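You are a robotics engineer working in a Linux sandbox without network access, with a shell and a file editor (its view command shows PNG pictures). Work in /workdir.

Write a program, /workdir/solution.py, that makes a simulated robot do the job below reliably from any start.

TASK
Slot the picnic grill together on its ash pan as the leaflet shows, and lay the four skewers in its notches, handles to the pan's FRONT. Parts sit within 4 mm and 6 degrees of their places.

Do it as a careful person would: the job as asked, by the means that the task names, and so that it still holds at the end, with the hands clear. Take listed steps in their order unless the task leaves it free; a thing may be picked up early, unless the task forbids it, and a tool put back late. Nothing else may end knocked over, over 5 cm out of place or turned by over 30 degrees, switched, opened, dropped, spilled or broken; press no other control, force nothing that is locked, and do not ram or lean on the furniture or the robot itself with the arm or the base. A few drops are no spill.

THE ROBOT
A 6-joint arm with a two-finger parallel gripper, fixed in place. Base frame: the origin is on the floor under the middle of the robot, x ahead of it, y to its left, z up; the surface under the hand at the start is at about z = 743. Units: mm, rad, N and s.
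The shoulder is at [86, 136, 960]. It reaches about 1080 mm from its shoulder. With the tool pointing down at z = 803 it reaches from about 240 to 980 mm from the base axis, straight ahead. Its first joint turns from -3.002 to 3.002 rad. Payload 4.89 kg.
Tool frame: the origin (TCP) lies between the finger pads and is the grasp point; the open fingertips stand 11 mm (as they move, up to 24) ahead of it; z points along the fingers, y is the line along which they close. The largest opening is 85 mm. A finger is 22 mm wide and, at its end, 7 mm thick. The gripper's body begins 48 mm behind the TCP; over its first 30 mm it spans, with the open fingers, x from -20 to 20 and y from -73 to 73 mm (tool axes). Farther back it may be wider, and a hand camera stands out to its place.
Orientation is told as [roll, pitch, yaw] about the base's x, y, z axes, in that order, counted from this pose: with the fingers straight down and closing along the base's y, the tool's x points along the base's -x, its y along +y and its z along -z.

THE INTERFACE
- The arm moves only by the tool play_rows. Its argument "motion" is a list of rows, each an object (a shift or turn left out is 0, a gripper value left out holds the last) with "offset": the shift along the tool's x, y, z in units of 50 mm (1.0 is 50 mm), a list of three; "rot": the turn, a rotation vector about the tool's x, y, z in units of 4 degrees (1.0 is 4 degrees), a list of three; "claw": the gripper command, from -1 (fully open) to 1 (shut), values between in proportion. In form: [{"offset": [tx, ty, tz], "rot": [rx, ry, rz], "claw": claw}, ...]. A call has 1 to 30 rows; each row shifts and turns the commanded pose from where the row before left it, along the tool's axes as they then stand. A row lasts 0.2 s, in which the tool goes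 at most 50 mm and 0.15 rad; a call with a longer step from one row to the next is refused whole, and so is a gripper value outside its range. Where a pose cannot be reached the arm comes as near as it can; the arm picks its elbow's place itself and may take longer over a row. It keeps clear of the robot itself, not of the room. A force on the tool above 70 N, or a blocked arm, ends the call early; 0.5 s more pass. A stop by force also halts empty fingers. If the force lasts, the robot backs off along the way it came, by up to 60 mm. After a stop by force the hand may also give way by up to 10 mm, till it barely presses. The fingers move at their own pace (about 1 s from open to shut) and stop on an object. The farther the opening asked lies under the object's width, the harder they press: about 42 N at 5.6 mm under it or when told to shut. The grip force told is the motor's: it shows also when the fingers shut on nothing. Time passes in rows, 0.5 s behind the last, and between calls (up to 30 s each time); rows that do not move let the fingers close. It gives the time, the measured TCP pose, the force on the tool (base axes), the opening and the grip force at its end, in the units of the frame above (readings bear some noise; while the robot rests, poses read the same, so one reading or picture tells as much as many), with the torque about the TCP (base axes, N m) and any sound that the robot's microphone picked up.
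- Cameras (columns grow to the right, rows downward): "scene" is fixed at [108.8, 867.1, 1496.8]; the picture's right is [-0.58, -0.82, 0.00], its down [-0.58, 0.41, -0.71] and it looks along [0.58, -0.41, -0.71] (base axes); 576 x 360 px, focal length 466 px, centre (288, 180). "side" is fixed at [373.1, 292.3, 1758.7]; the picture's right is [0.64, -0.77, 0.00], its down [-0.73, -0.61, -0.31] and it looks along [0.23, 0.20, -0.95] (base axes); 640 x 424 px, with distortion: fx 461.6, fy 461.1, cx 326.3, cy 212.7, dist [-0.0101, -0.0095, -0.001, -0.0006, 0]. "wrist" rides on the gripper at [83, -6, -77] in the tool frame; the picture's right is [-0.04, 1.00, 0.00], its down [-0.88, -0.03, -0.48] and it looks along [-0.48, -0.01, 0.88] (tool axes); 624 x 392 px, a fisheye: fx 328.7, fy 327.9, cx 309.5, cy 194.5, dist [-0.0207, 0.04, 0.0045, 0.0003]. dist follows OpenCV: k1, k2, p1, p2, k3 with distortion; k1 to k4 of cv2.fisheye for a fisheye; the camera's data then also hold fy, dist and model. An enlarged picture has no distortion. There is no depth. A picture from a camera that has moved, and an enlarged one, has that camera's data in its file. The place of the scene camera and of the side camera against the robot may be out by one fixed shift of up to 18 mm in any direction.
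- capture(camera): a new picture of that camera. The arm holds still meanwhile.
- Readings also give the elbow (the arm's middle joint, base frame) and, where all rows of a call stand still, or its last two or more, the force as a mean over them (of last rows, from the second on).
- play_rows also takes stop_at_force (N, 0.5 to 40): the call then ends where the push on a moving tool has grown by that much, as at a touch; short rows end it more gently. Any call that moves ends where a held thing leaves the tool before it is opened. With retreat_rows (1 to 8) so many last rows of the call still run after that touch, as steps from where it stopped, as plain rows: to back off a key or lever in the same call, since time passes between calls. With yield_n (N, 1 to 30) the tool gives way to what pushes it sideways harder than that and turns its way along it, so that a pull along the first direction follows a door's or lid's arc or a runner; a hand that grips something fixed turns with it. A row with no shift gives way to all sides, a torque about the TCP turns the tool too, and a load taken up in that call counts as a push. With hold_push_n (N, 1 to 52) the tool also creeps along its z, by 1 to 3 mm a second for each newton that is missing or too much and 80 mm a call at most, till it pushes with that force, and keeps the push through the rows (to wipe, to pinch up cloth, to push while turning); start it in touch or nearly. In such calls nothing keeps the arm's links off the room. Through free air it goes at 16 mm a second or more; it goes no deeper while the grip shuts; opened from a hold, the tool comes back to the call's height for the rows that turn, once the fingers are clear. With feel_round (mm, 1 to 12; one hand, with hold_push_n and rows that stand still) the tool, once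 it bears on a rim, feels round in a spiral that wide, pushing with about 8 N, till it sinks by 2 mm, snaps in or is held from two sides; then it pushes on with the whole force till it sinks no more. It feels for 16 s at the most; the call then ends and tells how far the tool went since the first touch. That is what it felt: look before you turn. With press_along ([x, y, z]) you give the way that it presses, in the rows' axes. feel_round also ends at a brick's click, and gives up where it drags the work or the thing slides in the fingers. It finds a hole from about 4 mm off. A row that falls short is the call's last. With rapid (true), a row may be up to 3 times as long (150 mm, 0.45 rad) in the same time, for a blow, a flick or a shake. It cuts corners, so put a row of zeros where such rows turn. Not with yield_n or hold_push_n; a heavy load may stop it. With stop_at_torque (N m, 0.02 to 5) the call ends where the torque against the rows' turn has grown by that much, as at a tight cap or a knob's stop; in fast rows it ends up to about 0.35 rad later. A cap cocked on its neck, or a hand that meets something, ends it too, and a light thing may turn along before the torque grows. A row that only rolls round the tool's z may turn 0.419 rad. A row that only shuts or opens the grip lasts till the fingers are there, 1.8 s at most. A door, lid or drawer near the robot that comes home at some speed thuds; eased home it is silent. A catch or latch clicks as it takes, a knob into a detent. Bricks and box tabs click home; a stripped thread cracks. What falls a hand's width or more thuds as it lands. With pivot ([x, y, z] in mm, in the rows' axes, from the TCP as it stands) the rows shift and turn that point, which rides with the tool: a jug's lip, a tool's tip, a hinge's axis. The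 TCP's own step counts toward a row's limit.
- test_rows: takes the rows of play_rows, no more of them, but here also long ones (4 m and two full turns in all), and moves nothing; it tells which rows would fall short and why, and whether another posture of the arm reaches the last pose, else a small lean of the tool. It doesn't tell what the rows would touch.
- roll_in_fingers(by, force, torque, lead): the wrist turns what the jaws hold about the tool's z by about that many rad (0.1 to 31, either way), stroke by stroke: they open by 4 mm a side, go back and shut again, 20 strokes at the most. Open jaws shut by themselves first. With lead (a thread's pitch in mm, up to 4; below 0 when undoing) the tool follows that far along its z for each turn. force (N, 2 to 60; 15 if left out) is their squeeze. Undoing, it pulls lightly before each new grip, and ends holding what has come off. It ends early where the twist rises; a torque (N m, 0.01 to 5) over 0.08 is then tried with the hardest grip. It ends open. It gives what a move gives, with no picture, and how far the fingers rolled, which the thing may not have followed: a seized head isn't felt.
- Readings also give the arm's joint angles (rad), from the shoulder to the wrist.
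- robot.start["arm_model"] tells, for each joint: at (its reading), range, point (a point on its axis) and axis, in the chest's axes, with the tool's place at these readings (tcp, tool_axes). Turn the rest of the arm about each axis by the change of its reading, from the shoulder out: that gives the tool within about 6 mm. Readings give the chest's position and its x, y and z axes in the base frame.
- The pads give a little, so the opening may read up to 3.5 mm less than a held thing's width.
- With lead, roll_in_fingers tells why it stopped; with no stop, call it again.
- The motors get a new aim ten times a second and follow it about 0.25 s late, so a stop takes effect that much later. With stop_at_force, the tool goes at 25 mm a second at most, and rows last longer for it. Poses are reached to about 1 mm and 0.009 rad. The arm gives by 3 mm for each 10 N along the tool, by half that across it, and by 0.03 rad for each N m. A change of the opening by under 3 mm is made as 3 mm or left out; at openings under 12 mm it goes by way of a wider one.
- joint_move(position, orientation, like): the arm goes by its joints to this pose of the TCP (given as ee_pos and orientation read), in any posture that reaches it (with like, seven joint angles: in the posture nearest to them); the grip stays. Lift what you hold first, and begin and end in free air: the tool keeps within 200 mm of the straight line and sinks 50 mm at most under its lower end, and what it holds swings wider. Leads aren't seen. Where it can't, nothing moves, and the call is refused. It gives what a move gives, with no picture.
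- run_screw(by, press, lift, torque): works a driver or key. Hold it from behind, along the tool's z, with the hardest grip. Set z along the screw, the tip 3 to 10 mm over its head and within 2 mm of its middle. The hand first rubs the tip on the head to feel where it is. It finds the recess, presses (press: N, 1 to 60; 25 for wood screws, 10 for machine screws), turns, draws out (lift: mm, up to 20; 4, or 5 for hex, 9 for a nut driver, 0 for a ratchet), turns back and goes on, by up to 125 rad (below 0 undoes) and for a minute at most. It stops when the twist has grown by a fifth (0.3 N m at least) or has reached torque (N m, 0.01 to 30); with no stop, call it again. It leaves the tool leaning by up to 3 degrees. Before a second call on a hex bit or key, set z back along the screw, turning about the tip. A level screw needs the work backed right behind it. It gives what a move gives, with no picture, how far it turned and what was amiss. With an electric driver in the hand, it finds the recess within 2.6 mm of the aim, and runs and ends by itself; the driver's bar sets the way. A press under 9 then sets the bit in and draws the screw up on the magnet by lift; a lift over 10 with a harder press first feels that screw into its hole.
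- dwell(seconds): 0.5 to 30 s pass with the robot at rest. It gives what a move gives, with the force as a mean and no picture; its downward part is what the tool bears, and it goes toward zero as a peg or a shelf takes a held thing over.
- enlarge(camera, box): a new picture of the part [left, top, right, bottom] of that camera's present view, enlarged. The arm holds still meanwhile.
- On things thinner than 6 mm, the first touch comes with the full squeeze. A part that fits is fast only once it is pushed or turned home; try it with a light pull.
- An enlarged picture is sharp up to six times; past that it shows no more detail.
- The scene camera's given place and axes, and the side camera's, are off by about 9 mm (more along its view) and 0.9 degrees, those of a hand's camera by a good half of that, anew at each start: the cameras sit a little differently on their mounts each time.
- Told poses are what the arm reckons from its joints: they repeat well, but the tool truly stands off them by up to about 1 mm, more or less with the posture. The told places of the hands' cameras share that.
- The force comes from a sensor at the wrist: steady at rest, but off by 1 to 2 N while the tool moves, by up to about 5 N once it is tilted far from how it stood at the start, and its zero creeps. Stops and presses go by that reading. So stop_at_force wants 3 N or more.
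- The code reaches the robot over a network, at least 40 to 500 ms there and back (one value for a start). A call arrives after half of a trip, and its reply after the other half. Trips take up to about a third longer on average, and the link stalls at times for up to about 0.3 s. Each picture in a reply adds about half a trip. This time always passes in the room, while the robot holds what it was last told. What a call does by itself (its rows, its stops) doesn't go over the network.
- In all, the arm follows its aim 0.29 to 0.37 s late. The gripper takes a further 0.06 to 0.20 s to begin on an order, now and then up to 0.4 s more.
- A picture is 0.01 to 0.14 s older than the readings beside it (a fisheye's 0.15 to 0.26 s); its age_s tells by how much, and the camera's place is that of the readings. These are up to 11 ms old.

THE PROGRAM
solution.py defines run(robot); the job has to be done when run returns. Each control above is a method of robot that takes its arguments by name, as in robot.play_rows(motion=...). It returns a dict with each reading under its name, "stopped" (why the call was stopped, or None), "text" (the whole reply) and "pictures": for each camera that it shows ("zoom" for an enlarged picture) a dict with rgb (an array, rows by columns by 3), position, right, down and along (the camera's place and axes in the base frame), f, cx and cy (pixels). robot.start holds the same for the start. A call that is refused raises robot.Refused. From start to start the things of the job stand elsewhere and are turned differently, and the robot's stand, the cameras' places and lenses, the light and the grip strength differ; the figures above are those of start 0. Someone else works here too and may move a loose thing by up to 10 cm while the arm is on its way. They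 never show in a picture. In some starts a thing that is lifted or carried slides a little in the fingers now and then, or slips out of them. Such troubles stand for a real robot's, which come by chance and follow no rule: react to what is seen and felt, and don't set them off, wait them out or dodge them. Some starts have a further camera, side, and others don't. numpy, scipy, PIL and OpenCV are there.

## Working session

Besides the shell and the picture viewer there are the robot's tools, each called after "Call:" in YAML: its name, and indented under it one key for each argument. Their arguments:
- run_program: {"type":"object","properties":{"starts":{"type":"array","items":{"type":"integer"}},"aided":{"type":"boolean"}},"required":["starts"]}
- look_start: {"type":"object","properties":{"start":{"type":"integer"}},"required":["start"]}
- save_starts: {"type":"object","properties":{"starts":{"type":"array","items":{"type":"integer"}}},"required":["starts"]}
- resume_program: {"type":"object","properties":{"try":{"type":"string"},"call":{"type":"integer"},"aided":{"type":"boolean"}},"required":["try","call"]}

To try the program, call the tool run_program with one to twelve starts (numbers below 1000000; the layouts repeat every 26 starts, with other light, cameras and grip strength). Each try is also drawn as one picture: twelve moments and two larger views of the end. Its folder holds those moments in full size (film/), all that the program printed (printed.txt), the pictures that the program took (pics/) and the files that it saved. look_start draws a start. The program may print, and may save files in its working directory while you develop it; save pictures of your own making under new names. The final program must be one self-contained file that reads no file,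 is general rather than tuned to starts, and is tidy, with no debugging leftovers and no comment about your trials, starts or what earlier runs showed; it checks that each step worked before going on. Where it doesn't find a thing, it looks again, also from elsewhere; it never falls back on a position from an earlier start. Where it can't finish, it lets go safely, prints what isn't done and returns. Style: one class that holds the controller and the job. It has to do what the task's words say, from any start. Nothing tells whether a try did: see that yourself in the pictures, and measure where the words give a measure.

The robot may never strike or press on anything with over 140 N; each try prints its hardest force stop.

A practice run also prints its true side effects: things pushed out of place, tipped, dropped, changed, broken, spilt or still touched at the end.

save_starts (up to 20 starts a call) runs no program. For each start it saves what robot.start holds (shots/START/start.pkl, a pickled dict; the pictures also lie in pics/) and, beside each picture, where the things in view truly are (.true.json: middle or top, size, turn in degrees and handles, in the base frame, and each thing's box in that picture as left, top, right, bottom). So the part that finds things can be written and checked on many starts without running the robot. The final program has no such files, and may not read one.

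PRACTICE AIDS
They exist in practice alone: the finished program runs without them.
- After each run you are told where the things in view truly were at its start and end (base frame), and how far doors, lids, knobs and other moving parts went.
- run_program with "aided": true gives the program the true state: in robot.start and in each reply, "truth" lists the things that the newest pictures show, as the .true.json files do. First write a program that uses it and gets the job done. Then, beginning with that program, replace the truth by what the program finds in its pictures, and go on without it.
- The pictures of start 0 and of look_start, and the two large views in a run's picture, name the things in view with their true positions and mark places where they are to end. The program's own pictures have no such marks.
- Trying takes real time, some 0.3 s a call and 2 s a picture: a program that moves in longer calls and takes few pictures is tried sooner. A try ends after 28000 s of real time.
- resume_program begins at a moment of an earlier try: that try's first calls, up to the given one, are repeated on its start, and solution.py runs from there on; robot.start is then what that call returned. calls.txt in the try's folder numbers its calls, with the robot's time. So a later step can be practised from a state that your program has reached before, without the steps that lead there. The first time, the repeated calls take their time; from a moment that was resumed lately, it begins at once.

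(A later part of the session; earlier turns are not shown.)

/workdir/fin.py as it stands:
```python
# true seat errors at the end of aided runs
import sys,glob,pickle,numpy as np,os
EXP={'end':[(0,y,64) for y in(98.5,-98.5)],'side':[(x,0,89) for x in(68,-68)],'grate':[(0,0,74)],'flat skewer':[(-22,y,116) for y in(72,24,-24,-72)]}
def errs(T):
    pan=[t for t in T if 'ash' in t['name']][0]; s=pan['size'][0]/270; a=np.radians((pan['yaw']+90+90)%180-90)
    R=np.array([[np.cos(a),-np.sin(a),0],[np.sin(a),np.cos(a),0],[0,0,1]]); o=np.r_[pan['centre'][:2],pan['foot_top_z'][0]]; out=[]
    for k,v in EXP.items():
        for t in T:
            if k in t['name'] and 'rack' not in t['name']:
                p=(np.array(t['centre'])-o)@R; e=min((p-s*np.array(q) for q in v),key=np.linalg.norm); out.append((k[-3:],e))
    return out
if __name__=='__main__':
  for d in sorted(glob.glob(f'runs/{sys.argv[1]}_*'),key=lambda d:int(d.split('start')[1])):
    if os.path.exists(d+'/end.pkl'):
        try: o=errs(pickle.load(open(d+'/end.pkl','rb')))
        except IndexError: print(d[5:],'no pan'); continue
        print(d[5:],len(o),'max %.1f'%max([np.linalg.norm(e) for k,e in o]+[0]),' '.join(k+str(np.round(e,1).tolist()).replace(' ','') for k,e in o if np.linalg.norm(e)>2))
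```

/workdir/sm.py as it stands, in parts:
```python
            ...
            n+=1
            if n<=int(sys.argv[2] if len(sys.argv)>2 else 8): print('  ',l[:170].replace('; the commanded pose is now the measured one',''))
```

```bash
cd /workdir && python3 fin.py 041; grep -H '!!\|STOP\|NONE\|False\|ease_out' runs/041_*/log.txt | sed 's/; the commanded pose is now the measured one//' | cut -c15-130 | head -70
```

```text
041_start282 9 max 1.5 
041_start285 9 max 2.3 ate[-0.9,2.0,0.3]
041_start286 9 max 1.8 
041_start290 9 max 1.6 
041_start308 9 max 1.7 
041_start311 9 max 1.4 
282/log.txt:788#254 !! ['stopped in row 11: the held thing left the tool'] [564.2, -72.2, 788.0]
282/log.txt:792#256 ease_out [2.5 -16.5 -0.6][-0.4 0.0 0.2] 
282/log.txt:965#295 !! ['stopped in row 11: the held thing left the tool'] [563.3, -85.5, 785.9]
282/log.txt:969#297 ease_out [2.0 -15.2 0.4][-0.3 0.2 0.3] 
282/log.txt:1043#322 confirm v56 False ske s0.12 t0/0 e[-12.2 -10.7 1.0] y4.9  
285/log.txt:723#249 !! ['stopped in row 11: the held thing left the tool'] [559.0, -66.7, 771.8]
285/log.txt:726#251 ease_out [2.0 -14.6 0.2][-0.2 1.0 -0.4] 
285/log.txt:924#294 !! ['stopped in row 11: the held thing left the tool'] [559.6, -82.5, 772.5]
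285/log.txt:928#296 ease_out [2.6 -16.1 -0.2][-0.1 1.2 -0.2] 
285/log.txt:1106#335 !! ['stopped in row 11: the held thing left the tool'] [559.6, -82.9, 772.6]
285/log.txt:1109#337 ease_out [2.5 -15.4 -0.7][0.0 1.4 0.1] 
285/log.txt:1259#372 !! ['stopped in row 1: the held thing left the tool'] [559.8, -80.7, 767.2]
285/log.txt:1264#375 ease_out [2.0 -14.0 -1.9][-0.2 -0.2 0.5] 
285/log.txt:1339#402 confirm v56 False ske s0.18 t0/0 e[-7.8 -13.9 0.1] y3.0  
286/log.txt:782#259 !! ['stopped in row 11: the held thing left the tool'] [704.0, 47.6, 782.1]
286/log.txt:785#261 ease_out [4.6 -14.9 -0.6][0.3 0.7 0.6] 
286/log.txt:985#304 !! ['stopped in row 11: the held thing left the tool'] [707.0, 32.4, 781.0]
286/log.txt:988#306 ease_out [4.1 -15.4 -0.4][0.1 2.1 0.8] 
286/log.txt:1192#349 !! ['stopped in row 13: the held thing left the tool'] [706.3, 31.8, 783.4]
286/log.txt:1196#351 ease_out [4.6 -15.7 0.1][0.5 1.9 0.7] 
286/log.txt:1360#388 !! ['stopped in row 13: the held thing left the tool'] [706.8, 32.7, 783.0]
286/log.txt:1363#390 ease_out [5.7 -14.6 0.1][0.4 0.8 0.3] 
286/log.txt:1516#425 !! ['stopped in row 12: the held thing left the tool'] [706.7, 33.8, 781.8]
286/log.txt:1520#427 ease_out [5.5 -14.3 0.3][0.3 1.6 0.4] 
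286/log.txt:1686#464 !! ['stopped in row 12: the held thing left the tool'] [706.8, 33.2, 782.0]
286/log.txt:1690#466 ease_out [5.2 -15.2 -0.4][0.2 0.4 0.1] 
286/log.txt:1856#503 !! ['stopped in row 13: the held thing left the tool'] [706.8, 33.0, 783.1]
286/log.txt:1860#505 ease_out [4.6 -15.7 -0.2][-0.2 2.0 0.5] 
286/log.txt:2000#538 !! ['stopped in row 12: the held thing left the tool'] [706.0, 32.2, 781.7]
286/log.txt:2003#540 ease_out [4.9 -15.9 -0.3][-0.4 1.5 0.6] 
286/log.txt:2144#573 !! ['stopped in row 12: the held thing left the tool'] [708.3, 30.6, 783.5]
286/log.txt:2148#575 ease_out [5.1 -16.8 0.7][-0.4 -1.2 0.2] 
286/log.txt:2288#608 !! ['stopped in row 11: the held thing left the tool'] [707.0, 32.4, 781.1]
286/log.txt:2291#610 ease_out [4.8 -16.1 -0.3][-0.2 -0.2 0.7] 
286/log.txt:2432#643 !! ['stopped in row 12: the held thing left the tool'] [705.5, 32.3, 781.9]
286/log.txt:2435#645 ease_out [3.8 -15.8 0.1][-0.0 -1.1 0.9] 
286/log.txt:2590#680 !! ['stopped in row 11: the held thing left the tool'] [706.4, 31.7, 780.2]
286/log.txt:2593#682 ease_out [4.8 -16.8 0.2][-0.7 -0.7 1.0] 
286/log.txt:2734#715 !! ['stopped in row 12: the held thing left the tool'] [705.9, 33.8, 782.2]
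286/log.txt:2737#717 ease_out [3.9 -15.3 0.0][-1.6 -1.0 0.7] 
286/log.txt:2889#752 !! ['stopped in row 12: the held thing left the tool'] [706.9, 32.0, 783.4]
286/log.txt:2892#754 ease_out [4.6 -16.5 0.1][-0.6 -0.7 0.6] 
286/log.txt:2893#755 lift False F[-1.3 -1.5 0.7] 
286/log.txt:2914#764 grill_stands v52 False 
286/log.txt:2932#772 confirm v56 False gra s0.16 t1/2 e[-25.2 -8.9 -0.3] y-24.5  
286/log.txt:3121#826 !! ['stopped in row 13: the held thing left the tool'] [748.3, 29.9, 783.5]
286/log.txt:3124#828 ease_out [11.0 -11.9 -0.7][-0.3 0.2 0.8] 
286/log.txt:3263#861 !! ['stopped in row 12: the held thing left the tool'] [753.1, 17.3, 782.0]
286/log.txt:3266#863 ease_out [11.0 -12.6 -0.6][-1.0 2.2 0.9] 
286/log.txt:3344#891 confirm v69 False ske s0.00 t1/2 e[67.3 -67.9 1.4] y20.8  
290/log.txt:773#256 !! ['stopped in row 12: the held thing left the tool'] [647.9, -85.2, 770.7]
290/log.txt:777#258 ease_out [1.9 -15.0 -0.4][0.0 0.6 0.6] 
290/log.txt:974#301 !! ['stopped in row 11: the held thing left the tool'] [647.7, -100.1, 770.3]
290/log.txt:978#303 ease_out [2.0 -15.6 -0.3][0.1 0.2 0.9] 
290/log.txt:1151#342 !! ['stopped in row 11: the held thing left the tool'] [646.4, -99.5, 768.6]
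290/log.txt:1154#344 ease_out [1.3 -14.3 0.2][-0.8 0.3 0.1] 
290/log.txt:1341#385 !! ['stopped in row 10: the held thing left the tool'] [647.8, -101.4, 770.0]
290/log.txt:1344#387 ease_out [2.2 -17.1 0.0][-0.2 -1.4 1.1] 
290/log.txt:1518#426 !! ['stopped in row 10: the held thing left the tool'] [646.6, -101.5, 769.5]
290/log.txt:1522#428 ease_out [1.6 -17.0 -0.5][-0.4 -1.9 0.1] 
290/log.txt:1696#467 !! ['stopped in row 12: the held thing left the tool'] [648.5, -100.1, 770.8]
290/log.txt:1700#469 ease_out [2.5 -14.7 0.2][-0.7 1.1 0.0] 
290/log.txt:1866#506 !! ['stopped in row 10: the held thing left the tool'] [646.6, -101.4, 766.8]
290/log.txt:1869#508 ease_out [1.1 -16.7 0.2][0.5 0.5 0.4] 
290/log.txt:2299#661 !! ['stopped in row 10: the held thing left the tool'] [776.9, 35.7, 849.9]
290/log.txt:2299#661 travel STOP [244 -225 -73] F[-0.7 0.2 -0.3] 
290/log.txt:2299#661 put False left[244.0 -224.8 -17.7] F[-0.7 0.2 -0.3] held False 
308/log.txt:802#265 !! ['stopped in row 11: the held thing left the tool'] [563.2, -71.8, 787.1]
308/log.txt:806#267 ease_out [2.2 -16.8 -0.2][-0.1 -2.3 0.7] 
308/log.txt:941#301 !! ['stopped: the force on the tool passed its limit at 72 N (the readings are from after the st
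```

```bash
cd /workdir && ls && wc -l src/* && cat src/a_head.py && cat src/c_arm.py
```

```text
a.txt
b.txt
base.py
before.py
chk.py
clean.py
ds.py
ed.py
fallen.pkl
fin.py
final_v1.py
h.py
m1.py
m2.py
m3.py
mk.py
mkexp.py
mkr.py
mkx.py
mont.py
pics
r.py
rect.py
runs
sd.py
shots
sm.py
solution.py
src
src_ctx2
src_ctx3
src_ctx4
src_ctx6a
src_ctx8a
start0
t1.py
t10.py
t11.py
t12.py
t13.py
t14.py
t15.py
t16.py
t17.py
t18.py
t19.py
t2.py
t20.py
t21.py
t22.py
t23.py
t24.py
t25.py
t26.py
t27.py
t3.py
t4.py
t5.py
t6.py
t7.py
t8.py
t9.py
tr.py
v.py
v2.py
x_drop.py
x_late.py
x_rack.py
x_resume.py
x_short.py
zm.py
    62 src/a_head.py
   103 src/aided.py
   192 src/b_shapes.py
   140 src/c_arm.py
   158 src/c_arm0.py
   350 src/d_see.py
   298 src/e_look.py
   448 src/f_job.py
    84 src/z_debug.py
  1835 total
"""Slots the picnic grill together on its ash pan and lays the four skewers in its notches."""
from collections import namedtuple
from itertools import product
from types import SimpleNamespace

import cv2
import numpy as np
from scipy.spatial.transform import Rotation

X, Y, Z = np.eye(3)
FLAT = X + Y
STEPS = np.arange(-5, 6)
HEADROOM = 160.0
BOARD = 8.5
DOWN = np.diag([-1.0, 1.0, -1.0])
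HALF_TURN = np.diag([-1.0, -1.0, 1.0, 1.0])
BACK = np.array([[1, 0, 0, 0], [0, 1, 0, 0], [0, 0, 1, -55], [0, 0, 0, 1.0]])
FREE = [0.1, 0.1, 0.1, 10, 10, 10]
ON_TABLE = [0.0002, 0.0002, 0.1, 10, 10, 0.2]
AROUND = (-20, -170, 290), (-190, 0, 300), (0, 120, 310)
RED, BLACK, BROWN, GREY, WOOD = range(5)
Thing = type("Thing", (SimpleNamespace,), {"__eq__": object.__eq__, "__hash__": object.__hash__})

# A way to hold a thing. The grip is the tool's pose in the thing's frame. The hand comes in as if the thing
# were at the entry, and holds it once it is at the pose.
Way = namedtuple("Way", "cost grip width opening entry pose")


def unit(v):
    return v / (np.linalg.norm(v, axis=-1, keepdims=True) + 1e-12)


def turn(vector):
    return Rotation.from_rotvec(vector).as_matrix()


def twist(T):
    return Rotation.from_matrix(T[:3, :3]).as_rotvec()


def frame(R=np.eye(3), p=(0, 0, 0)):
    T = np.eye(4)
    T[:3, :3], T[:3, 3] = R, p
    return T


def inv(T):
    return frame(T[:3, :3].T, -T[:3, :3].T @ T[:3, 3])


def at(T, points):
    return np.asarray(points, float) @ T[:3, :3].T + T[:3, 3]


def shifted(T, by):
    return frame(T[:3, :3], T[:3, 3] + by)


def angle(A, B):
    return float(np.arccos(np.clip((np.trace(A[:3, :3].T @ B[:3, :3]) - 1) / 2, -1, 1)))




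class Grill:
    """The controller of the arm and the job itself."""

    def __init__(self, robot):
        self.robot = robot
        self.read(robot.start)
        self.aim = self.home = self.tool
        self.opening = 85
        self.lenses = robot.start["pictures"]
        self.mount = inv(self.tool) @ camera_frame(self.lenses["wrist"])
        self.camera_error = {camera: np.eye(4) for camera in self.lenses}
        self.tint, self.watchers = {}, []
        self.chance = np.random.default_rng(0)
        self.scale, self.table, self.right_end = 1.0, 743.0, -np.inf
        self.things, self.last_seen, self.fallen, self.tried, self.bare = [], {}, set(), [], []
        self.unladen, self.drawn, self.vain_searches = np.zeros((2, 3)), 0.0, 0
        self.pan = self.rack = self.held = self.grip = None
        model = robot.start["arm_model"]
        points, axes = np.array(model["point"]), np.array(model["axis"])
        self.shoulder = points[0] + robot.start["chest position"]
        self.hand_length = np.linalg.norm(model["tcp"] - points[6]) + abs((points[6] - points[5]) @ axes[6])
        self.wrist_length = abs((points[6] - points[5]) @ axes[5])
        self.arm_offset = (points[6] - points[0]) @ axes[1]
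        self.arm_length = sum(np.linalg.norm(np.cross(points[b] - points[a], axes[1])) for a, b in ((1, 3), (3, 4)))
        self.roll_range = model["range"][6][1]

    # ------------------------------------------------------------------ the arm

    def read(self, reply):
        self.tool = frame(Rotation.from_euler("xyz", reply["orientation"]).as_matrix() @ DOWN, reply["ee_pos"])
        self.width, self.elbow = reply["width"], np.array(reply["elbow"])
        self.wrench = np.array([reply.get("mean force", reply["wrist_force"]), reply["moment"]])
        return reply

    def wrist(self, p, z):
        """For a TCP and a finger direction: the reach left over, and the tool's x at zero roll."""
        w = p - self.hand_length * z - self.shoulder
        swing = np.arctan2(w[1], w[0]) - np.arcsin(min(1.0, self.arm_offset / np.hypot(w[0], w[1])))
        across = np.array([-np.sin(swing), np.cos(swing), 0.0])
        out = unit(np.array([-z[2] * across[1], z[2] * across[0], z[0] * across[1] - z[1] * across[0]]))
        stretch = np.linalg.norm(w - self.wrist_length * out - self.arm_offset * across)
        return min(self.arm_length - stretch, np.hypot(w[0], w[1]) - 260, w[1] - self.right_end), -out

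    def posture(self, T):
        """The reach left over at this tool pose, and the angle of the last joint."""
        spare, x = self.wrist(T[:3, 3], T[:3, 2])
        return spare, np.arctan2(-x @ T[:3, 1], x @ T[:3, 0])

    def spare(self, *poses):
        """The least reach left over at these tool poses; below zero where one can't be reached."""
        return min(left if abs(roll) < self.roll_range - 0.08 else -99 for left, roll in map(self.posture, poses))

    def bulk(self):
        """The outermost points of the hand and of what it holds, in the tool frame."""
        load = [at(inv(self.grip), self.scale * self.held.kind.corners)] if self.held else []
        return np.vstack([outline(self.opening)] + load)

    def play(self, poses, **options):
        """Sends the tool through these poses. Tells whether it got through unstopped."""
        for first in range(0, len(poses), 30):
            part, start = poses[first:first + 30], self.aim
            steps = [inv(before) @ pose for before, pose in zip([start] + part, part)]
            rows = [{"offset": (step[:3, 3] / 50).tolist(), "rot": (np.degrees(twist(step)) / 4).tolist(),
                     "claw": 1 - 2 * self.opening / 85} for step in steps]
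            reply = self.read(self.robot.play_rows(motion=rows, **options))
            self.aim = part[-1]
            if self.held:
                self.held.pose = self.tool @ inv(self.grip)
                if self.width < 0.8 or "left the tool" in reply["text"]:
                    self.held = None
            if "row's line" in reply["text"]:
                way = unit((part[-1] - start)[:3, 3])
                self.aim = shifted(part[-1], way * (way @ (self.tool - part[-1])[:3, 3]))
                return False
            if reply["stopped"] or "short" in reply["text"]:
                self.aim = self.tool
                return False
        return True

    def line(self, goal, step=25.0, **options):
        """Moves straight to a nearby pose."""
        start = self.aim
        way, swing = (goal - start)[:3, 3], twist(inv(start) @ goal)
        n = int(max(np.linalg.norm(way) / step, np.linalg.norm(swing) / 0.1)) + 1
        poses = [frame(start[:3, :3] @ turn(swing * i / n), start[:3, 3] + way * i / n) for i in range(1, n + 1)]
        return self.play(poses + poses[-1:], **options)

    def feel(self, goal, force=8):
        """Moves slowly to a pose, stopping at a touch."""
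        return self.line(goal, step=5, stop_at_force=force)

    def between(self, start, goal, share, point):
        """A pose in reach, at or near the point, turned part way from start to goal as the last joint allows."""
        z = unit((1 - share) * start[:3, 2] + share * goal[:3, 2])
        for _ in range(4):
            spare, x = self.wrist(point, z)
            outward = (point - self.hand_length * z - self.shoulder) * FLAT
            if spare >= 2 or np.linalg.norm(outward) < 400:
                break
            point = point - unit(outward) * (2.1 - spare)
        x = turn(z * ((1 - share) * self.posture(start)[1] + share * self.posture(goal)[1])) @ x
        return frame(np.stack([x, np.cross(z, x), z], 1), point)

    def travel(self, goal, extra=0):
        """Moves up, across above all the things, and down to the goal. Tells whether it got there.

        Only an empty hand crosses without feeling its way. A load that touches something then is carried higher.
        """
        start = self.aim = self.tool
        a, b, bulk = start[:3, 3], goal[:3, 3], self.bulk()
        lowest = min((bulk @ self.between(start, goal, t, a + t * (b - a))[2, :3]).min() for t in np.linspace(0, 1, 9))
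        up, over = (np.r_[p[:2], max(p[2], self.table + HEADROOM + extra - lowest)] for p in (a, b))
        swing = abs(self.posture(goal)[1] - self.posture(start)[1]) + 2.5 * np.linalg.norm((goal - start)[:3, 2])
        for p, q, u, v in ((a, up, 0, 0), (up, over, 0, 1), (over, b, 1, 1)):
            n = int(max(np.linalg.norm(q - p) / 5, (v - u) * swing / 0.04, v - u))
            path = [self.between(start, goal, u + t * (v - u), p + t * (q - p)) for t in np.linspace(0, 1, n + 1)[1:]]
            if u == v or self.held:
                if not self.play(path + path[-1:] * 2 * v, stop_at_force=10 if u == v else 6):
                    return u != v and bool(self.held) and extra < 200 and self.travel(goal, extra + 80)
                continue
            poses = [self.aim]
            for pose, following in zip(path, path[1:]):
                if np.linalg.norm((following - poses[-1])[:3, 3]) > 45 or angle(following, poses[-1]) > 0.14:
                    poses.append(pose)
            if not self.play(poses[1:] + path[-1:] * 4):
                return False
        return True

    def fingers(self, opening):
        if opening != self.opening:
            self.opening = opening
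            self.play([self.aim])

    def strain(self, seconds=0.5):
        """The force and the moment on the resting hand, less those that it bore before it gripped."""
        if self.read(self.robot.dwell(seconds=seconds))["stopped"]:
            self.aim = self.tool
        return self.wrench - self.unladen
```

```bash
cd /workdir && cat src/f_job.py
```

```text
    # ------------------------------------------------------------------ choosing a grip

    def skewer_grips(self, thing):
        """Grips on the handle or the blade, with the fingertips more or less far under it.

        A spot holds its place along the skewer, the width there, the opening to come in with, and a cost.
        """
        handle = (-85, 14, 27, 0), (-85, 14, 19, 0.3), (-105, 14, 23, 3)
        blade = (-20, 8, 15, 2.5), (-45, 8, 15, 3), (15, 8, 15, 3)
        now = lean(thing.pose)
        rolls = [*STEPS * 0.16] + ([0.2 * np.sign(now) - now] if abs(now) > 1 else [])
        for spot, tilt, roll, under in product(handle + blade, STEPS[1::2] * 0.15, rolls, (15, 11, 5.5, 3)):
            x, width, opening = self.scale * np.array(spot[:3])
            R = turn(X * roll) @ turn(Y * tilt) @ DOWN
            up = abs(thing.pose[2, :3] @ R)
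            depth = min(11, (under - up[:2] @ (11, 7 + width / 2)) / up[2])
            bite = min(11, depth * np.cos(tilt) + 11 * abs(np.sin(tilt)))
            cost = spot[3] + tilt ** 2 + (3 if width > 10 else 50) * min(roll ** 2, 0.7)
            cost += (11 - bite) ** 2 * width ** 2 / 6000 + 6 * (1 - up[2])
            if bite > 1.5:
                yield Way(cost, frame(R, x * X - (24 - depth) * R[:, 2]), width, opening, thing.pose, thing.pose)

    def tab_grips(self, thing, foot, width):
        """Grips on the grate's tab or an end plate's ledge, which stands along the z of the foot's frame."""
        for tilt in STEPS * 0.15:
            R = turn(Y * tilt) @ DOWN
            grip = foot @ frame(R, (3 + abs(R[2]) @ (11, 0, 24)) * Z)
            yield Way(3 * tilt ** 2, grip, width, 24, thing.pose, thing.pose)

    def face_grips(self, thing, foot, top, spots, width):
        """Grips on a plate's faces, at these spots of the edge that lies top mm up from the foot's frame.

        On their way from the entry to the grip, the fingers set a standing plate straight and raise a fallen one.
        """
        base = thing.pose @ foot
        now = lean(base)
        standing = abs(now) < 0.17
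        for to in STEPS[3:8] * 0.045 if standing else {np.clip(now, -most, most) for most in (0.3, 0.6, 0.8, 1.0)}:
            tip = to - now
            extra = 5 * tip ** 2 + standing * (30 * to ** 2 + 500 * max(0, abs(to) - abs(now)) ** 2)
            for x, bite, tilt in product(spots, (52, 44, 37, 31, 23, 17, 11), STEPS * 0.18) if abs(tip) < 0.85 else ():
                cost = extra + min(4, (x / 22) ** 2) + tilt ** 2 + 90 / bite - 90 / 52
                yield Way(cost, foot @ frame(turn(Y * tilt) @ DOWN, (x, 0, top + 24 - bite)), width,
                          width + max(20, 12 + bite * abs(np.tan(tip))),
                          base @ about((top - bite / 2) * Z, tip * X) @ inv(foot),
                          base @ frame(turn(tip * X)) @ inv(foot))

    def edge_grips(self, thing):
        """Grips across a lying plate, from its top edge to the edge opposite."""
        section = self.scale * corners([[0], *thing.kind.boxes[0, 1:]])
        for roll, tilt, x, bite in product(STEPS * 0.08, STEPS[1::2] * 0.12, STEPS[3:8] * 6, (2.5, 8)):
            R = turn(-X * (lean(thing.pose) + roll)) @ turn(Y * tilt) @ DOWN
            _, across, along = (section @ R).T
            width = np.ptp(across)
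            tcp = R @ (0, across.mean(), along.max() + bite - 11 * abs(np.tan(tilt)) - fingertips(width))
            if abs(R[1, 1]) < 0.5 and width < 84:
                cost = 3 * roll ** 2 + 15 * tilt ** 2 + (x / 12) ** 2 + 3 * R[1, 1] ** 2 + 1 / bite + 6 / (85 - width)
                grip = frame(R, tcp + (x - 11 * np.sign(tilt)) * X)
                yield Way(cost, grip, width, min(width + 10, 85), thing.pose, thing.pose)

    def presses(self, thing):
        """Ways to set the shut fingertips on a lying plate."""
        for x, yaw, slant in product(STEPS[1::2] * 18, np.arange(12) * np.pi / 6, (0, -0.3, 0.3, -0.6, 0.6)):
            spot = self.points(thing, thing.kind.middle * 1.25 * Z + x * X)
            R = turn(Z * yaw) @ turn(Y * slant) @ DOWN
            tool = frame(R, spot + 3 * Z - R @ (11 * np.sign(-R[2, 0]), 0, 24))
            yield Way((x / 50) ** 2 + 4 * slant ** 2, inv(thing.pose) @ tool, 0, 0, thing.pose, thing.pose)

    def upside_down(self, kind):
        return about(self.scale * kind.middle, np.pi * Y)

    def grips(self, thing):
        """The ways to hold a thing."""
        s = self.scale
        if thing.kind is SKEWER:
            ways = [*self.skewer_grips(thing)]
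        elif thing.kind is GRATE:
            ways = [*self.tab_grips(thing, frame(p=2 * s * Z), 4 * s)]
        else:
            top, legs = s * thing.kind.corners[:, 2].max(), (-62 * s, 62 * s) if thing.kind is END else (0, -25, 25)
            ways = [*self.face_grips(thing, frame(), top, STEPS * 10, 2 * s), *self.edge_grips(thing),
                    *self.face_grips(thing, self.upside_down(thing.kind), top, legs, 2 * s)]
        if thing.kind is END:
            ways += self.face_grips(thing, shifted(self.upside_down(END), -6.5 * s * Y), 83 * s, [0], 15 * s)
            ways += self.tab_grips(thing, frame(turn(X * np.pi / 2), (0, -s, 54 * s)), 2 * s)
        return [way._replace(grip=way.grip @ spin) for way in ways for spin in (frame(), HALF_TURN)]

    def room(self, tool, opening, cloud):
        """How far the open hand stays from these points at a tool pose and on its way there from above."""
        poses = [tool, tool @ frame(p=-25 * Z)] + [shifted(tool @ BACK, rise * Z) for rise in (0, 35, 70, 105)]
        points = np.vstack([at(inv(pose), cloud) for pose in poses])
        points = points[(abs(points[:, 0] - 35) < 95) & (abs(points[:, 1]) < 90) & (points[:, 2] < 35)]
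        return (gaps(points, gripper_boxes(opening)) + np.clip(points[:, 2] / 12, -5, 0)).min(initial=99)

    def way_out(self, thing, way):
        """The direction in which a thing is lifted from its place."""
        if thing.kind is SKEWER:
            return -(way.pose @ way.grip)[:3, 2]
        return way.pose[:3, 2] if way.pose[2, 2] > 0.9 else unit(Z - (way.pose @ way.grip)[:3, 2])

    def failures(self, pose):
        """How often a grip or a slide near this pose has been attempted already."""
        return sum(np.linalg.norm((pose - tried)[:3, 3]) < 14 for tried in self.tried)

    def plan(self, thing, goals, ways=None):
        """The best way to hold a thing and bring it to one of the goals (cost, pose), or None."""
        others = [other for other in self.things if other is not thing]
        cloud = np.vstack([self.points(other, other.kind.cloud) for other in others])
        near, *beside = (cloud[(self.gap(cloud, Thing(kind=thing.kind, pose=pose)) < 200)
                               & (cloud[:, 2] > pose[2, 3] - 130)]
                         for pose in [thing.pose] + [goal for _, goal in goals])
        own, edges = self.points(thing, thing.kind.cloud), self.points(thing, thing.kind.edges[:, :3])
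        floor = self.table + (BOARD * self.scale + 2 if own[:, 2].min() > self.table + 6 else 1)
        raised = near[near[:, 2] > min(own[:, 2].min(), floor) + 3]
        best = SimpleNamespace(cost=30.0, goal=None)
        for way in sorted(ways or self.grips(thing), key=lambda way: way.cost):
            if way.cost + min([cost for cost, _ in goals], default=99) >= best.cost - 0.1:
                break
            entry, tool = way.entry @ way.grip, way.pose @ way.grip
            out, by_edges = self.way_out(thing, way), way.width > 30
            lowest = min(at(tool, outline(way.width))[:, 2].min(), at(entry, outline(way.opening))[:, 2].min())
            if not handy(tool) or lowest < floor - 8 * by_edges:
                continue
            cost = way.cost + 6 / max(self.spare(entry, tool, shifted(tool, 30 * out)) - 1.5, 1e-3)
            cost += 2 * self.failures(tool)
            ends = [(more + 12 / max(self.spare(end, shifted(end, RISE[thing.kind] * Z)), 1e-3)
                     + 0.05 * abs(self.posture(end)[1]), goal, around) for (more, goal), around in zip(goals, beside)
                    if cost + more < best.cost and handy(end := goal @ way.grip)]
            least = min([end[0] for end in ends], default=99)
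            if cost + least >= best.cost or not by_edges and self.room(entry, way.opening, own) < 1:
                continue
            around = raised if by_edges else near
            sweep = [(-11, 11), (way.width / 2 - 1, way.opening / 2), (-40, fingertips(way.width))]
            cost += cramp(self.room(entry, way.opening, around))
            cost += 10 * (gaps(at(inv(entry), around), paired([sweep])) < 0).any()
            cost += 3 * (thing.kind is SKEWER and self.covered(edges + 3 * out, 1e6 * out, others).any())
            for more, goal, around in ends:
                if cost + more < best.cost:
                    more += cramp(self.room(goal @ way.grip, release(way), around))
                    if cost + more < best.cost:
                        best = SimpleNamespace(**way._replace(cost=cost + more)._asdict(), goal=goal, thing=thing)
        return None if best.goal is None else best

    def effort(self, thing, goals):
        plan = self.plan(thing, goals)
        return plan.cost if plan else 99

    # ------------------------------------------------------------------ handling

    def take(self, plan):
        """Closes the fingers on a thing. Tells whether they hold it."""
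        entry = plan.entry @ plan.grip
        self.fingers(plan.opening)
        if not self.travel(entry @ BACK):
            return False
        self.aim = self.tool
        self.feel(entry)
        off = (inv(entry) @ self.tool)[:3, 3]
        if np.linalg.norm(off) < 9:
            self.line(self.tool)
            self.unladen += self.strain()
            if plan.thing.pose[2, 2] > 0.985 and angle(plan.pose, plan.thing.pose) > 0.02:
                self.feel(plan.pose @ plan.grip @ frame(p=off * (X + Z)))
            self.fingers(0)
            rise = (plan.pose @ plan.grip - entry)[2, 3]
            if rise > 3:
                self.feel(shifted(self.aim, (rise + 4) * Z), 15)
                self.line(self.aim)
            if 0.5 * plan.width < self.width < plan.width + 2.5:
                self.held, self.grip = plan.thing, plan.grip @ frame(p=off * (X + Z))
                return True
        self.let_go(plan.opening)
        return False

    def let_go(self, opening):
        self.held = None
        self.fingers(opening)
        self.line(self.aim @ BACK, step=10)

    def lift(self, plan):
        """Lifts the held thing clear of its place, freeing it where it is caught. Tells whether it came."""
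        first, out, heavy = self.aim, self.way_out(plan.thing, plan), 6.4 * self.scale ** 2
        for _ in range(14 if plan.thing.kind is GRATE else 6):
            if plan.thing.kind in (END, SIDE) and plan.pose[2, 2] > 0.9:
                self.give_way(at(plan.pose, 12 * Z))
            top = shifted(self.aim, out * (35 - out @ (self.aim - first)[:3, 3]))
            came = self.line(top, step=1.5, stop_at_force=float(np.clip(heavy + 0.5 + self.strain()[0, 2], 3, 30)))
            if not self.held or came and -self.strain()[0, 2] < heavy:
                return bool(self.held)
            if plan.thing.kind is GRATE and not self.over_pan(plan.pose[:3, 3]):
                away = self.away(plan.thing)
                self.ease_out(shifted(first, away * min(14, away @ (self.tool - first)[:3, 3])), away)
                plan.pose = plan.thing.pose
        self.feel(shifted(self.aim, out * (out @ (first - self.aim)[:3, 3])), 15)
        return False

    def give_way(self, foot):
        """Lets the held plate turn and shift till it no longer binds in the slot at its foot."""
        for _ in range(4):
            force, moment = self.strain()
            across = self.tool[:3, 1]
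            moment += np.cross(self.tool[:3, 3] - foot, force) / 1000
            moment -= across * (across @ moment)
            if np.linalg.norm(moment) < 0.15 and abs(across @ force) < 2:
                break
            self.line(shifted(about(foot, 0.025 * moment) @ self.aim, 0.05 * across * (across @ force)))

    def ease_out(self, rest, away):
        """Pushes the held grate out from under the skewer rails, bearing on it so that the board stays behind.

        Only one finger lies against its tab meanwhile. The other stands clear, as the grate may jump as it comes free.
        """
        self.line(rest, step=2)
        grate, self.held, start = self.held, None, shifted(rest, 9 * away)
        self.fingers(24)
        self.line(start, step=2)
        for seconds in [0.5] * 5 + [10] * 20:
            lack = np.clip(0.25 * (self.strain(seconds)[0] - 36 * Z + 15 * away * (seconds > 1)), -4, 4)
            onward = shifted(self.aim, away * (away @ lack) + Z * lack)
            if away @ (self.tool - start)[:3, 3] > 15 or not self.line(onward, step=1):
                break
        rest = shifted(rest, (self.tool - start)[:3, 3] * FLAT)
        self.line(shifted(self.tool, 4 * Z), step=2)
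        self.line(rest, step=2)
        self.fingers(0)
        self.held = grate if self.width > 2 else None

    def bring(self, plan):
        """Carries the held thing to just above its goal, minding where the grill is and how the grip has slid."""
        rise = RISE[plan.thing.kind] * Z
        if not self.travel(shifted(plan.goal, rise + 20 * Z) @ self.grip):
            return False
        if self.over_pan(plan.goal[:3, 3]):
            if plan.thing.kind is not GRATE and not self.grill_stands([self.shoot(self.points(self.pan))]):
                before = self.pan.pose
                self.inspect(None)
                plan.goal = self.pan.pose @ inv(before) @ plan.goal
            if self.held:
                self.check_grip()
        above, self.aim = shifted(plan.goal, rise) @ self.grip, self.tool
        near = angle(above, self.tool) < 0.2 and np.linalg.norm((above - self.tool)[:2, 3]) < 25
        if not (self.held and (self.feel(above) if near else self.travel(above))):
            return False
        self.aim = self.tool
        return self.line(above)

    def put(self, plan):
        """Lowers the held thing onto its goal, with a circling if it catches. Tells whether it got down."""
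        depth = RISE[plan.thing.kind] + (0 if plan.thing.kind is SKEWER else 5)
        for circling in (0, 1.5, 2.5, 1.5, 2.5):
            if self.held and self.bring(plan):
                above = self.aim
                self.play([shifted(above, turn(Z * down) @ X * min(circling, max(0, depth - down - 7) / 4) - down * Z)
                           for down in [*range(0, depth, 1 if circling else 5), depth, depth]], stop_at_force=8)
                short = (self.tool - plan.goal @ self.grip)[2, 3]
                if self.held and short < (7 if self.over_pan(plan.goal[:3, 3]) else 25):
                    return True
                self.feel(above, 15)
        return False

    def move(self, plan):
        """Brings a thing to its goal; one that won't go in is put back."""
        taken = self.take(plan)
        if not (taken and self.lift(plan)):
            self.tried.append(plan.pose @ plan.grip)
        elif not self.put(plan) and self.held:
            self.tried.append(plan.pose @ plan.grip)
            self.travel(shifted(plan.pose, 35 * self.way_out(plan.thing, plan)) @ self.grip)
            self.feel(plan.pose @ self.grip)
        if taken:
            if not self.held:
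                self.forget(plan.thing)
            self.let_go(release(plan))

    def drag(self, plan):
        """Slides a lying plate to its goal under the fingertips."""
        self.fingers(0)
        self.tried.append(plan.goal)
        if self.travel(plan.pose @ plan.grip @ BACK):
            self.feel(plan.pose @ plan.grip @ frame(p=10 * Z), 6)
            if np.linalg.norm((self.tool - plan.pose @ plan.grip)[:3, 3]) < 11:
                self.line(shifted(self.aim, (plan.goal - plan.pose)[:3, 3]), step=5, hold_push_n=8)
            self.aim = self.tool
            self.let_go(0)
            self.forget(plan.thing)
            self.last_seen[plan.thing.kind] += (plan.goal - plan.pose)[:3, 3] * 0.7

    def make_room(self):
        """Lays aside the skewers that the finished grill would leave hard to take."""
        nearest = sorted(self.known(SKEWER), key=lambda skewer: np.linalg.norm((skewer.pose - self.pan.pose)[:3, 3]))
        plates = [Thing(kind=kind, pose=seat) for kind in (END, SIDE) for seat in self.seats(kind)]
        for skewer in nearest[:2]:
            for _ in range(4):
                present, goals = self.things, [(0, seat) for seat in self.seats(SKEWER)]
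                now = self.effort(skewer, goals)
                self.things = present + plates
                later, self.things = self.effort(skewer, goals), present
                if later < now + 1.2 or skewer not in self.things or not self.locate(skewer):
                    break
                plan = self.plan(skewer, self.open_goals(skewer, self.bare, self.known(SKEWER)))
                if plan:
                    self.move(plan)

    def draw_rack(self, far):
        """Draws the rack a little nearer by a plate that stands in it, for a plate that is hard to reach."""
        self.drawn += 15
        for plate in self.known(END):
            if plate is not far and np.linalg.norm((plate.pose - far.pose)[:3, 3]) < 100 and self.locate(plate):
                toward = plate.pose[:3, 1] * FLAT * np.sign(plate.pose[:3, 1] @ (self.shoulder - plate.pose[:3, 3]))
                plan = self.plan(plate, [(0, shifted(plate.pose, 15 * toward))])
                if plan and self.take(plan):
                    self.line(shifted(self.aim, 15 * toward), step=1, stop_at_force=25)
                    self.let_go(plan.opening)
                    self.review_rack()
                break

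    # ------------------------------------------------------------------ the job

    def seats(self, kind):
        return [self.pan.pose @ frame(seat[:3, :3], self.scale * seat[:3, 3]) for seat in SEATS[kind]]

    def sits(self, thing, seat):
        """Whether a thing sits in this seat. A skewer that lies only just well enough is laid once more."""
        leeway = 2.8 if thing.kind is SKEWER and thing.tries < 2 else 3.5
        off = np.linalg.norm((thing.pose - seat)[:3, 3] * (1, 1, 0.6))
        return off < leeway and any(angle(thing.pose @ twin, seat) < leeway / 60 for twin in thing.kind.twins)

    def free_seats(self, kind):
        return [seat for seat in self.seats(kind) if not any(self.sits(thing, seat) for thing in self.known(kind))]

    def loose(self, kind):
        return [thing for thing in self.known(kind) if not any(self.sits(thing, seat) for seat in self.seats(kind))]

    def open_goals(self, thing, places, others, cost=0):
        """The places that none of the others lies across, as goals for a thing; the first are the cheapest."""
        clouds = [self.points(other, other.kind.cloud) for other in others if other is not thing]
        return [(cost + rank / len(places), place @ twin) for rank, place in enumerate(places)
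                if all(self.gap(cloud, Thing(kind=thing.kind, pose=place)).min() > 8 for cloud in clouds)
                for twin in thing.kind.twins if twin[2, 2] > 0]

    def props(self, kind, slopes):
        """Places where a plate can lie on the rack, its foot against one pair of blocks and its top raised by the next.

        Each is given as the poses, at these slopes, from which it settles there.
        """
        run = 43 if kind is END else 15
        for rack, y, side in product(self.known(RACK), (0, 65, -65), (1, -1)):
            ahead = rack.pose[:3, 0 if kind is END else 1] * side
            flat = np.stack([np.cross(Z, ahead), -Z, -ahead], 1)
            if ahead[0] > -0.5:
                feet = [self.points(rack, (0, y, max(12, 35 - (2 * run + 5) * np.tan(slope)))) for slope in slopes]
                yield [frame(flat @ turn(X * slope), foot + self.scale * run * ahead)
                       for slope, foot in zip(slopes, feet)]

    def slides(self, thing, goals):
        """Where a lying plate can be slid to, each place with the effort of getting it from there to a goal."""
        pose, places = thing.pose, []
        inner = self.points(thing, 0.88 * thing.kind.cloud[::7] + 0.12 * thing.kind.middle) + 4 * Z
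        front = min(other.pose[0, 3] for other in [self.pan] + self.known(RACK)) - 135
        for heading in np.arange(12) * np.pi / 6:
            way = turn(Z * heading) @ unit(pose[:3, 0] * FLAT)
            for far in range(2, 136, 2):
                thing.pose = shifted(pose, far * way)
                if any(self.gap(inner + far * way, other).min() < 0 for other in self.things if other is not thing):
                    break
                if far in (24, 70, 134) and inner[:, 0].mean() + far * way[0] > front:
                    places.append((far / 60 + 10 * self.failures(thing.pose) + self.effort(thing, goals), thing.pose))
        thing.pose = pose
        return places

    def goals(self, thing):
        """Where a loose thing may go: to a free seat, or else to a place where it can be gripped anew.

        A skewer that stands on its blade's edge may be tipped where it is, so that it comes to lie flat.
        """
        kind, pose, plates = thing.kind, thing.pose, self.known(END) + self.known(SIDE)
        seats, stops = self.open_goals(thing, self.free_seats(kind), self.known(kind)), []
        if kind is SKEWER:
            stops = self.open_goals(thing, self.bare, self.known(SKEWER), 8)
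            if abs(lean(pose)) > 0.9:
                stops.append((thing.tries / 2, shifted(pose @ frame(turn(-0.6 * np.sign(lean(pose)) * X)), -1.5 * Z)))
        elif kind in (END, SIDE) and pose[2, 2] < 0.95:
            for prop in self.props(kind, (0.25, 0.05, -0.15) if kind is END else (0.55, 0.4)):
                thing.pose, places = prop[0], [place @ face for place in prop for face in (frame(), HALF_TURN)]
                stops += self.open_goals(thing, places, plates, 4 + self.effort(thing, seats))
            thing.pose = pose
            places = [place @ self.upside_down(kind) for place, in self.props(kind, [0.58])]
            stops += self.open_goals(thing, places, plates, 16)
        elif kind is END:
            stops = [(8, seat @ HALF_TURN) for _, seat in seats]
        return seats + stops

    def fetch(self, kind):
        """Makes one attempt at bringing a loose thing of this kind to a free seat, or nearer to it."""
        if self.missing(kind):
            self.search([kind], self.last_seen[kind], 2 if self.loose(kind) else 12)
        if kind in (END, SIDE) and any(plate.pose[2, 2] < 0.95 for plate in self.loose(kind)):
            self.review_rack()
        self.vain_searches = 0 if self.loose(kind) or not self.missing(kind) else self.vain_searches + 1
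        if self.vain_searches > 2:
            raise RuntimeError(f"{self.missing(kind)} {kind.name}(s) can't be found")
        if not self.loose(kind):
            return
        far_first = kind is END and sum(plate.pose[2, 2] > 0.95 and plate.tries < 6 for plate in self.loose(END)) == 2
        if far_first or len(self.loose(kind)) == 1:
            thing = max(self.loose(kind), key=lambda plate: np.linalg.norm(plate.pose[:3, 3] - self.shoulder))
        else:
            thing = min(self.loose(kind), key=lambda each: min(30, self.effort(each, self.goals(each))) + each.tries)
        thing.tries += 1
        if not (self.locate(thing) and thing in self.loose(kind)):
            return
        goals = self.goals(thing)
        plan, slide = self.plan(thing, goals), None
        cost = plan.cost if plan else 99
        if kind in (END, SIDE) and abs(thing.pose[2, 1]) > 0.8 and cost > 12.5:
            slide = self.plan(thing, self.slides(thing, goals), self.presses(thing))
        if slide and slide.cost < cost - 1:
            self.drag(slide)
        elif far_first and cost > 5 and self.drawn < (30 if thing.tries < 4 else 45):
            self.draw_rack(thing)
        elif plan:
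            self.move(plan)

    def job(self):
        """Takes the leaflet's steps in order, each until the pictures show it done."""
        steps = list(SEATS)
        try:
            self.survey()
            self.make_room()
            for kind in SEATS:
                for _ in range(COUNT[kind] + 12):
                    if self.free_seats(kind):
                        self.fetch(kind)
                        self.inspect(kind)
                if self.free_seats(kind):
                    raise RuntimeError(f"{len(self.free_seats(kind))} {kind.name}(s) couldn't be seated")
                steps.remove(kind)
            print("The grill is built and the four skewers lie in its notches.")
        except (RuntimeError, ValueError, LookupError, self.robot.Refused) as trouble:
            if self.held:
                self.feel(shifted(self.tool, (self.table - self.points(self.held)[:, 2].min()) * Z))
                self.let_go(30)
            print(f"Not done: {', '.join(kind.name for kind in steps)}; {trouble}.")


def run(robot):
    Grill(robot).job()
```

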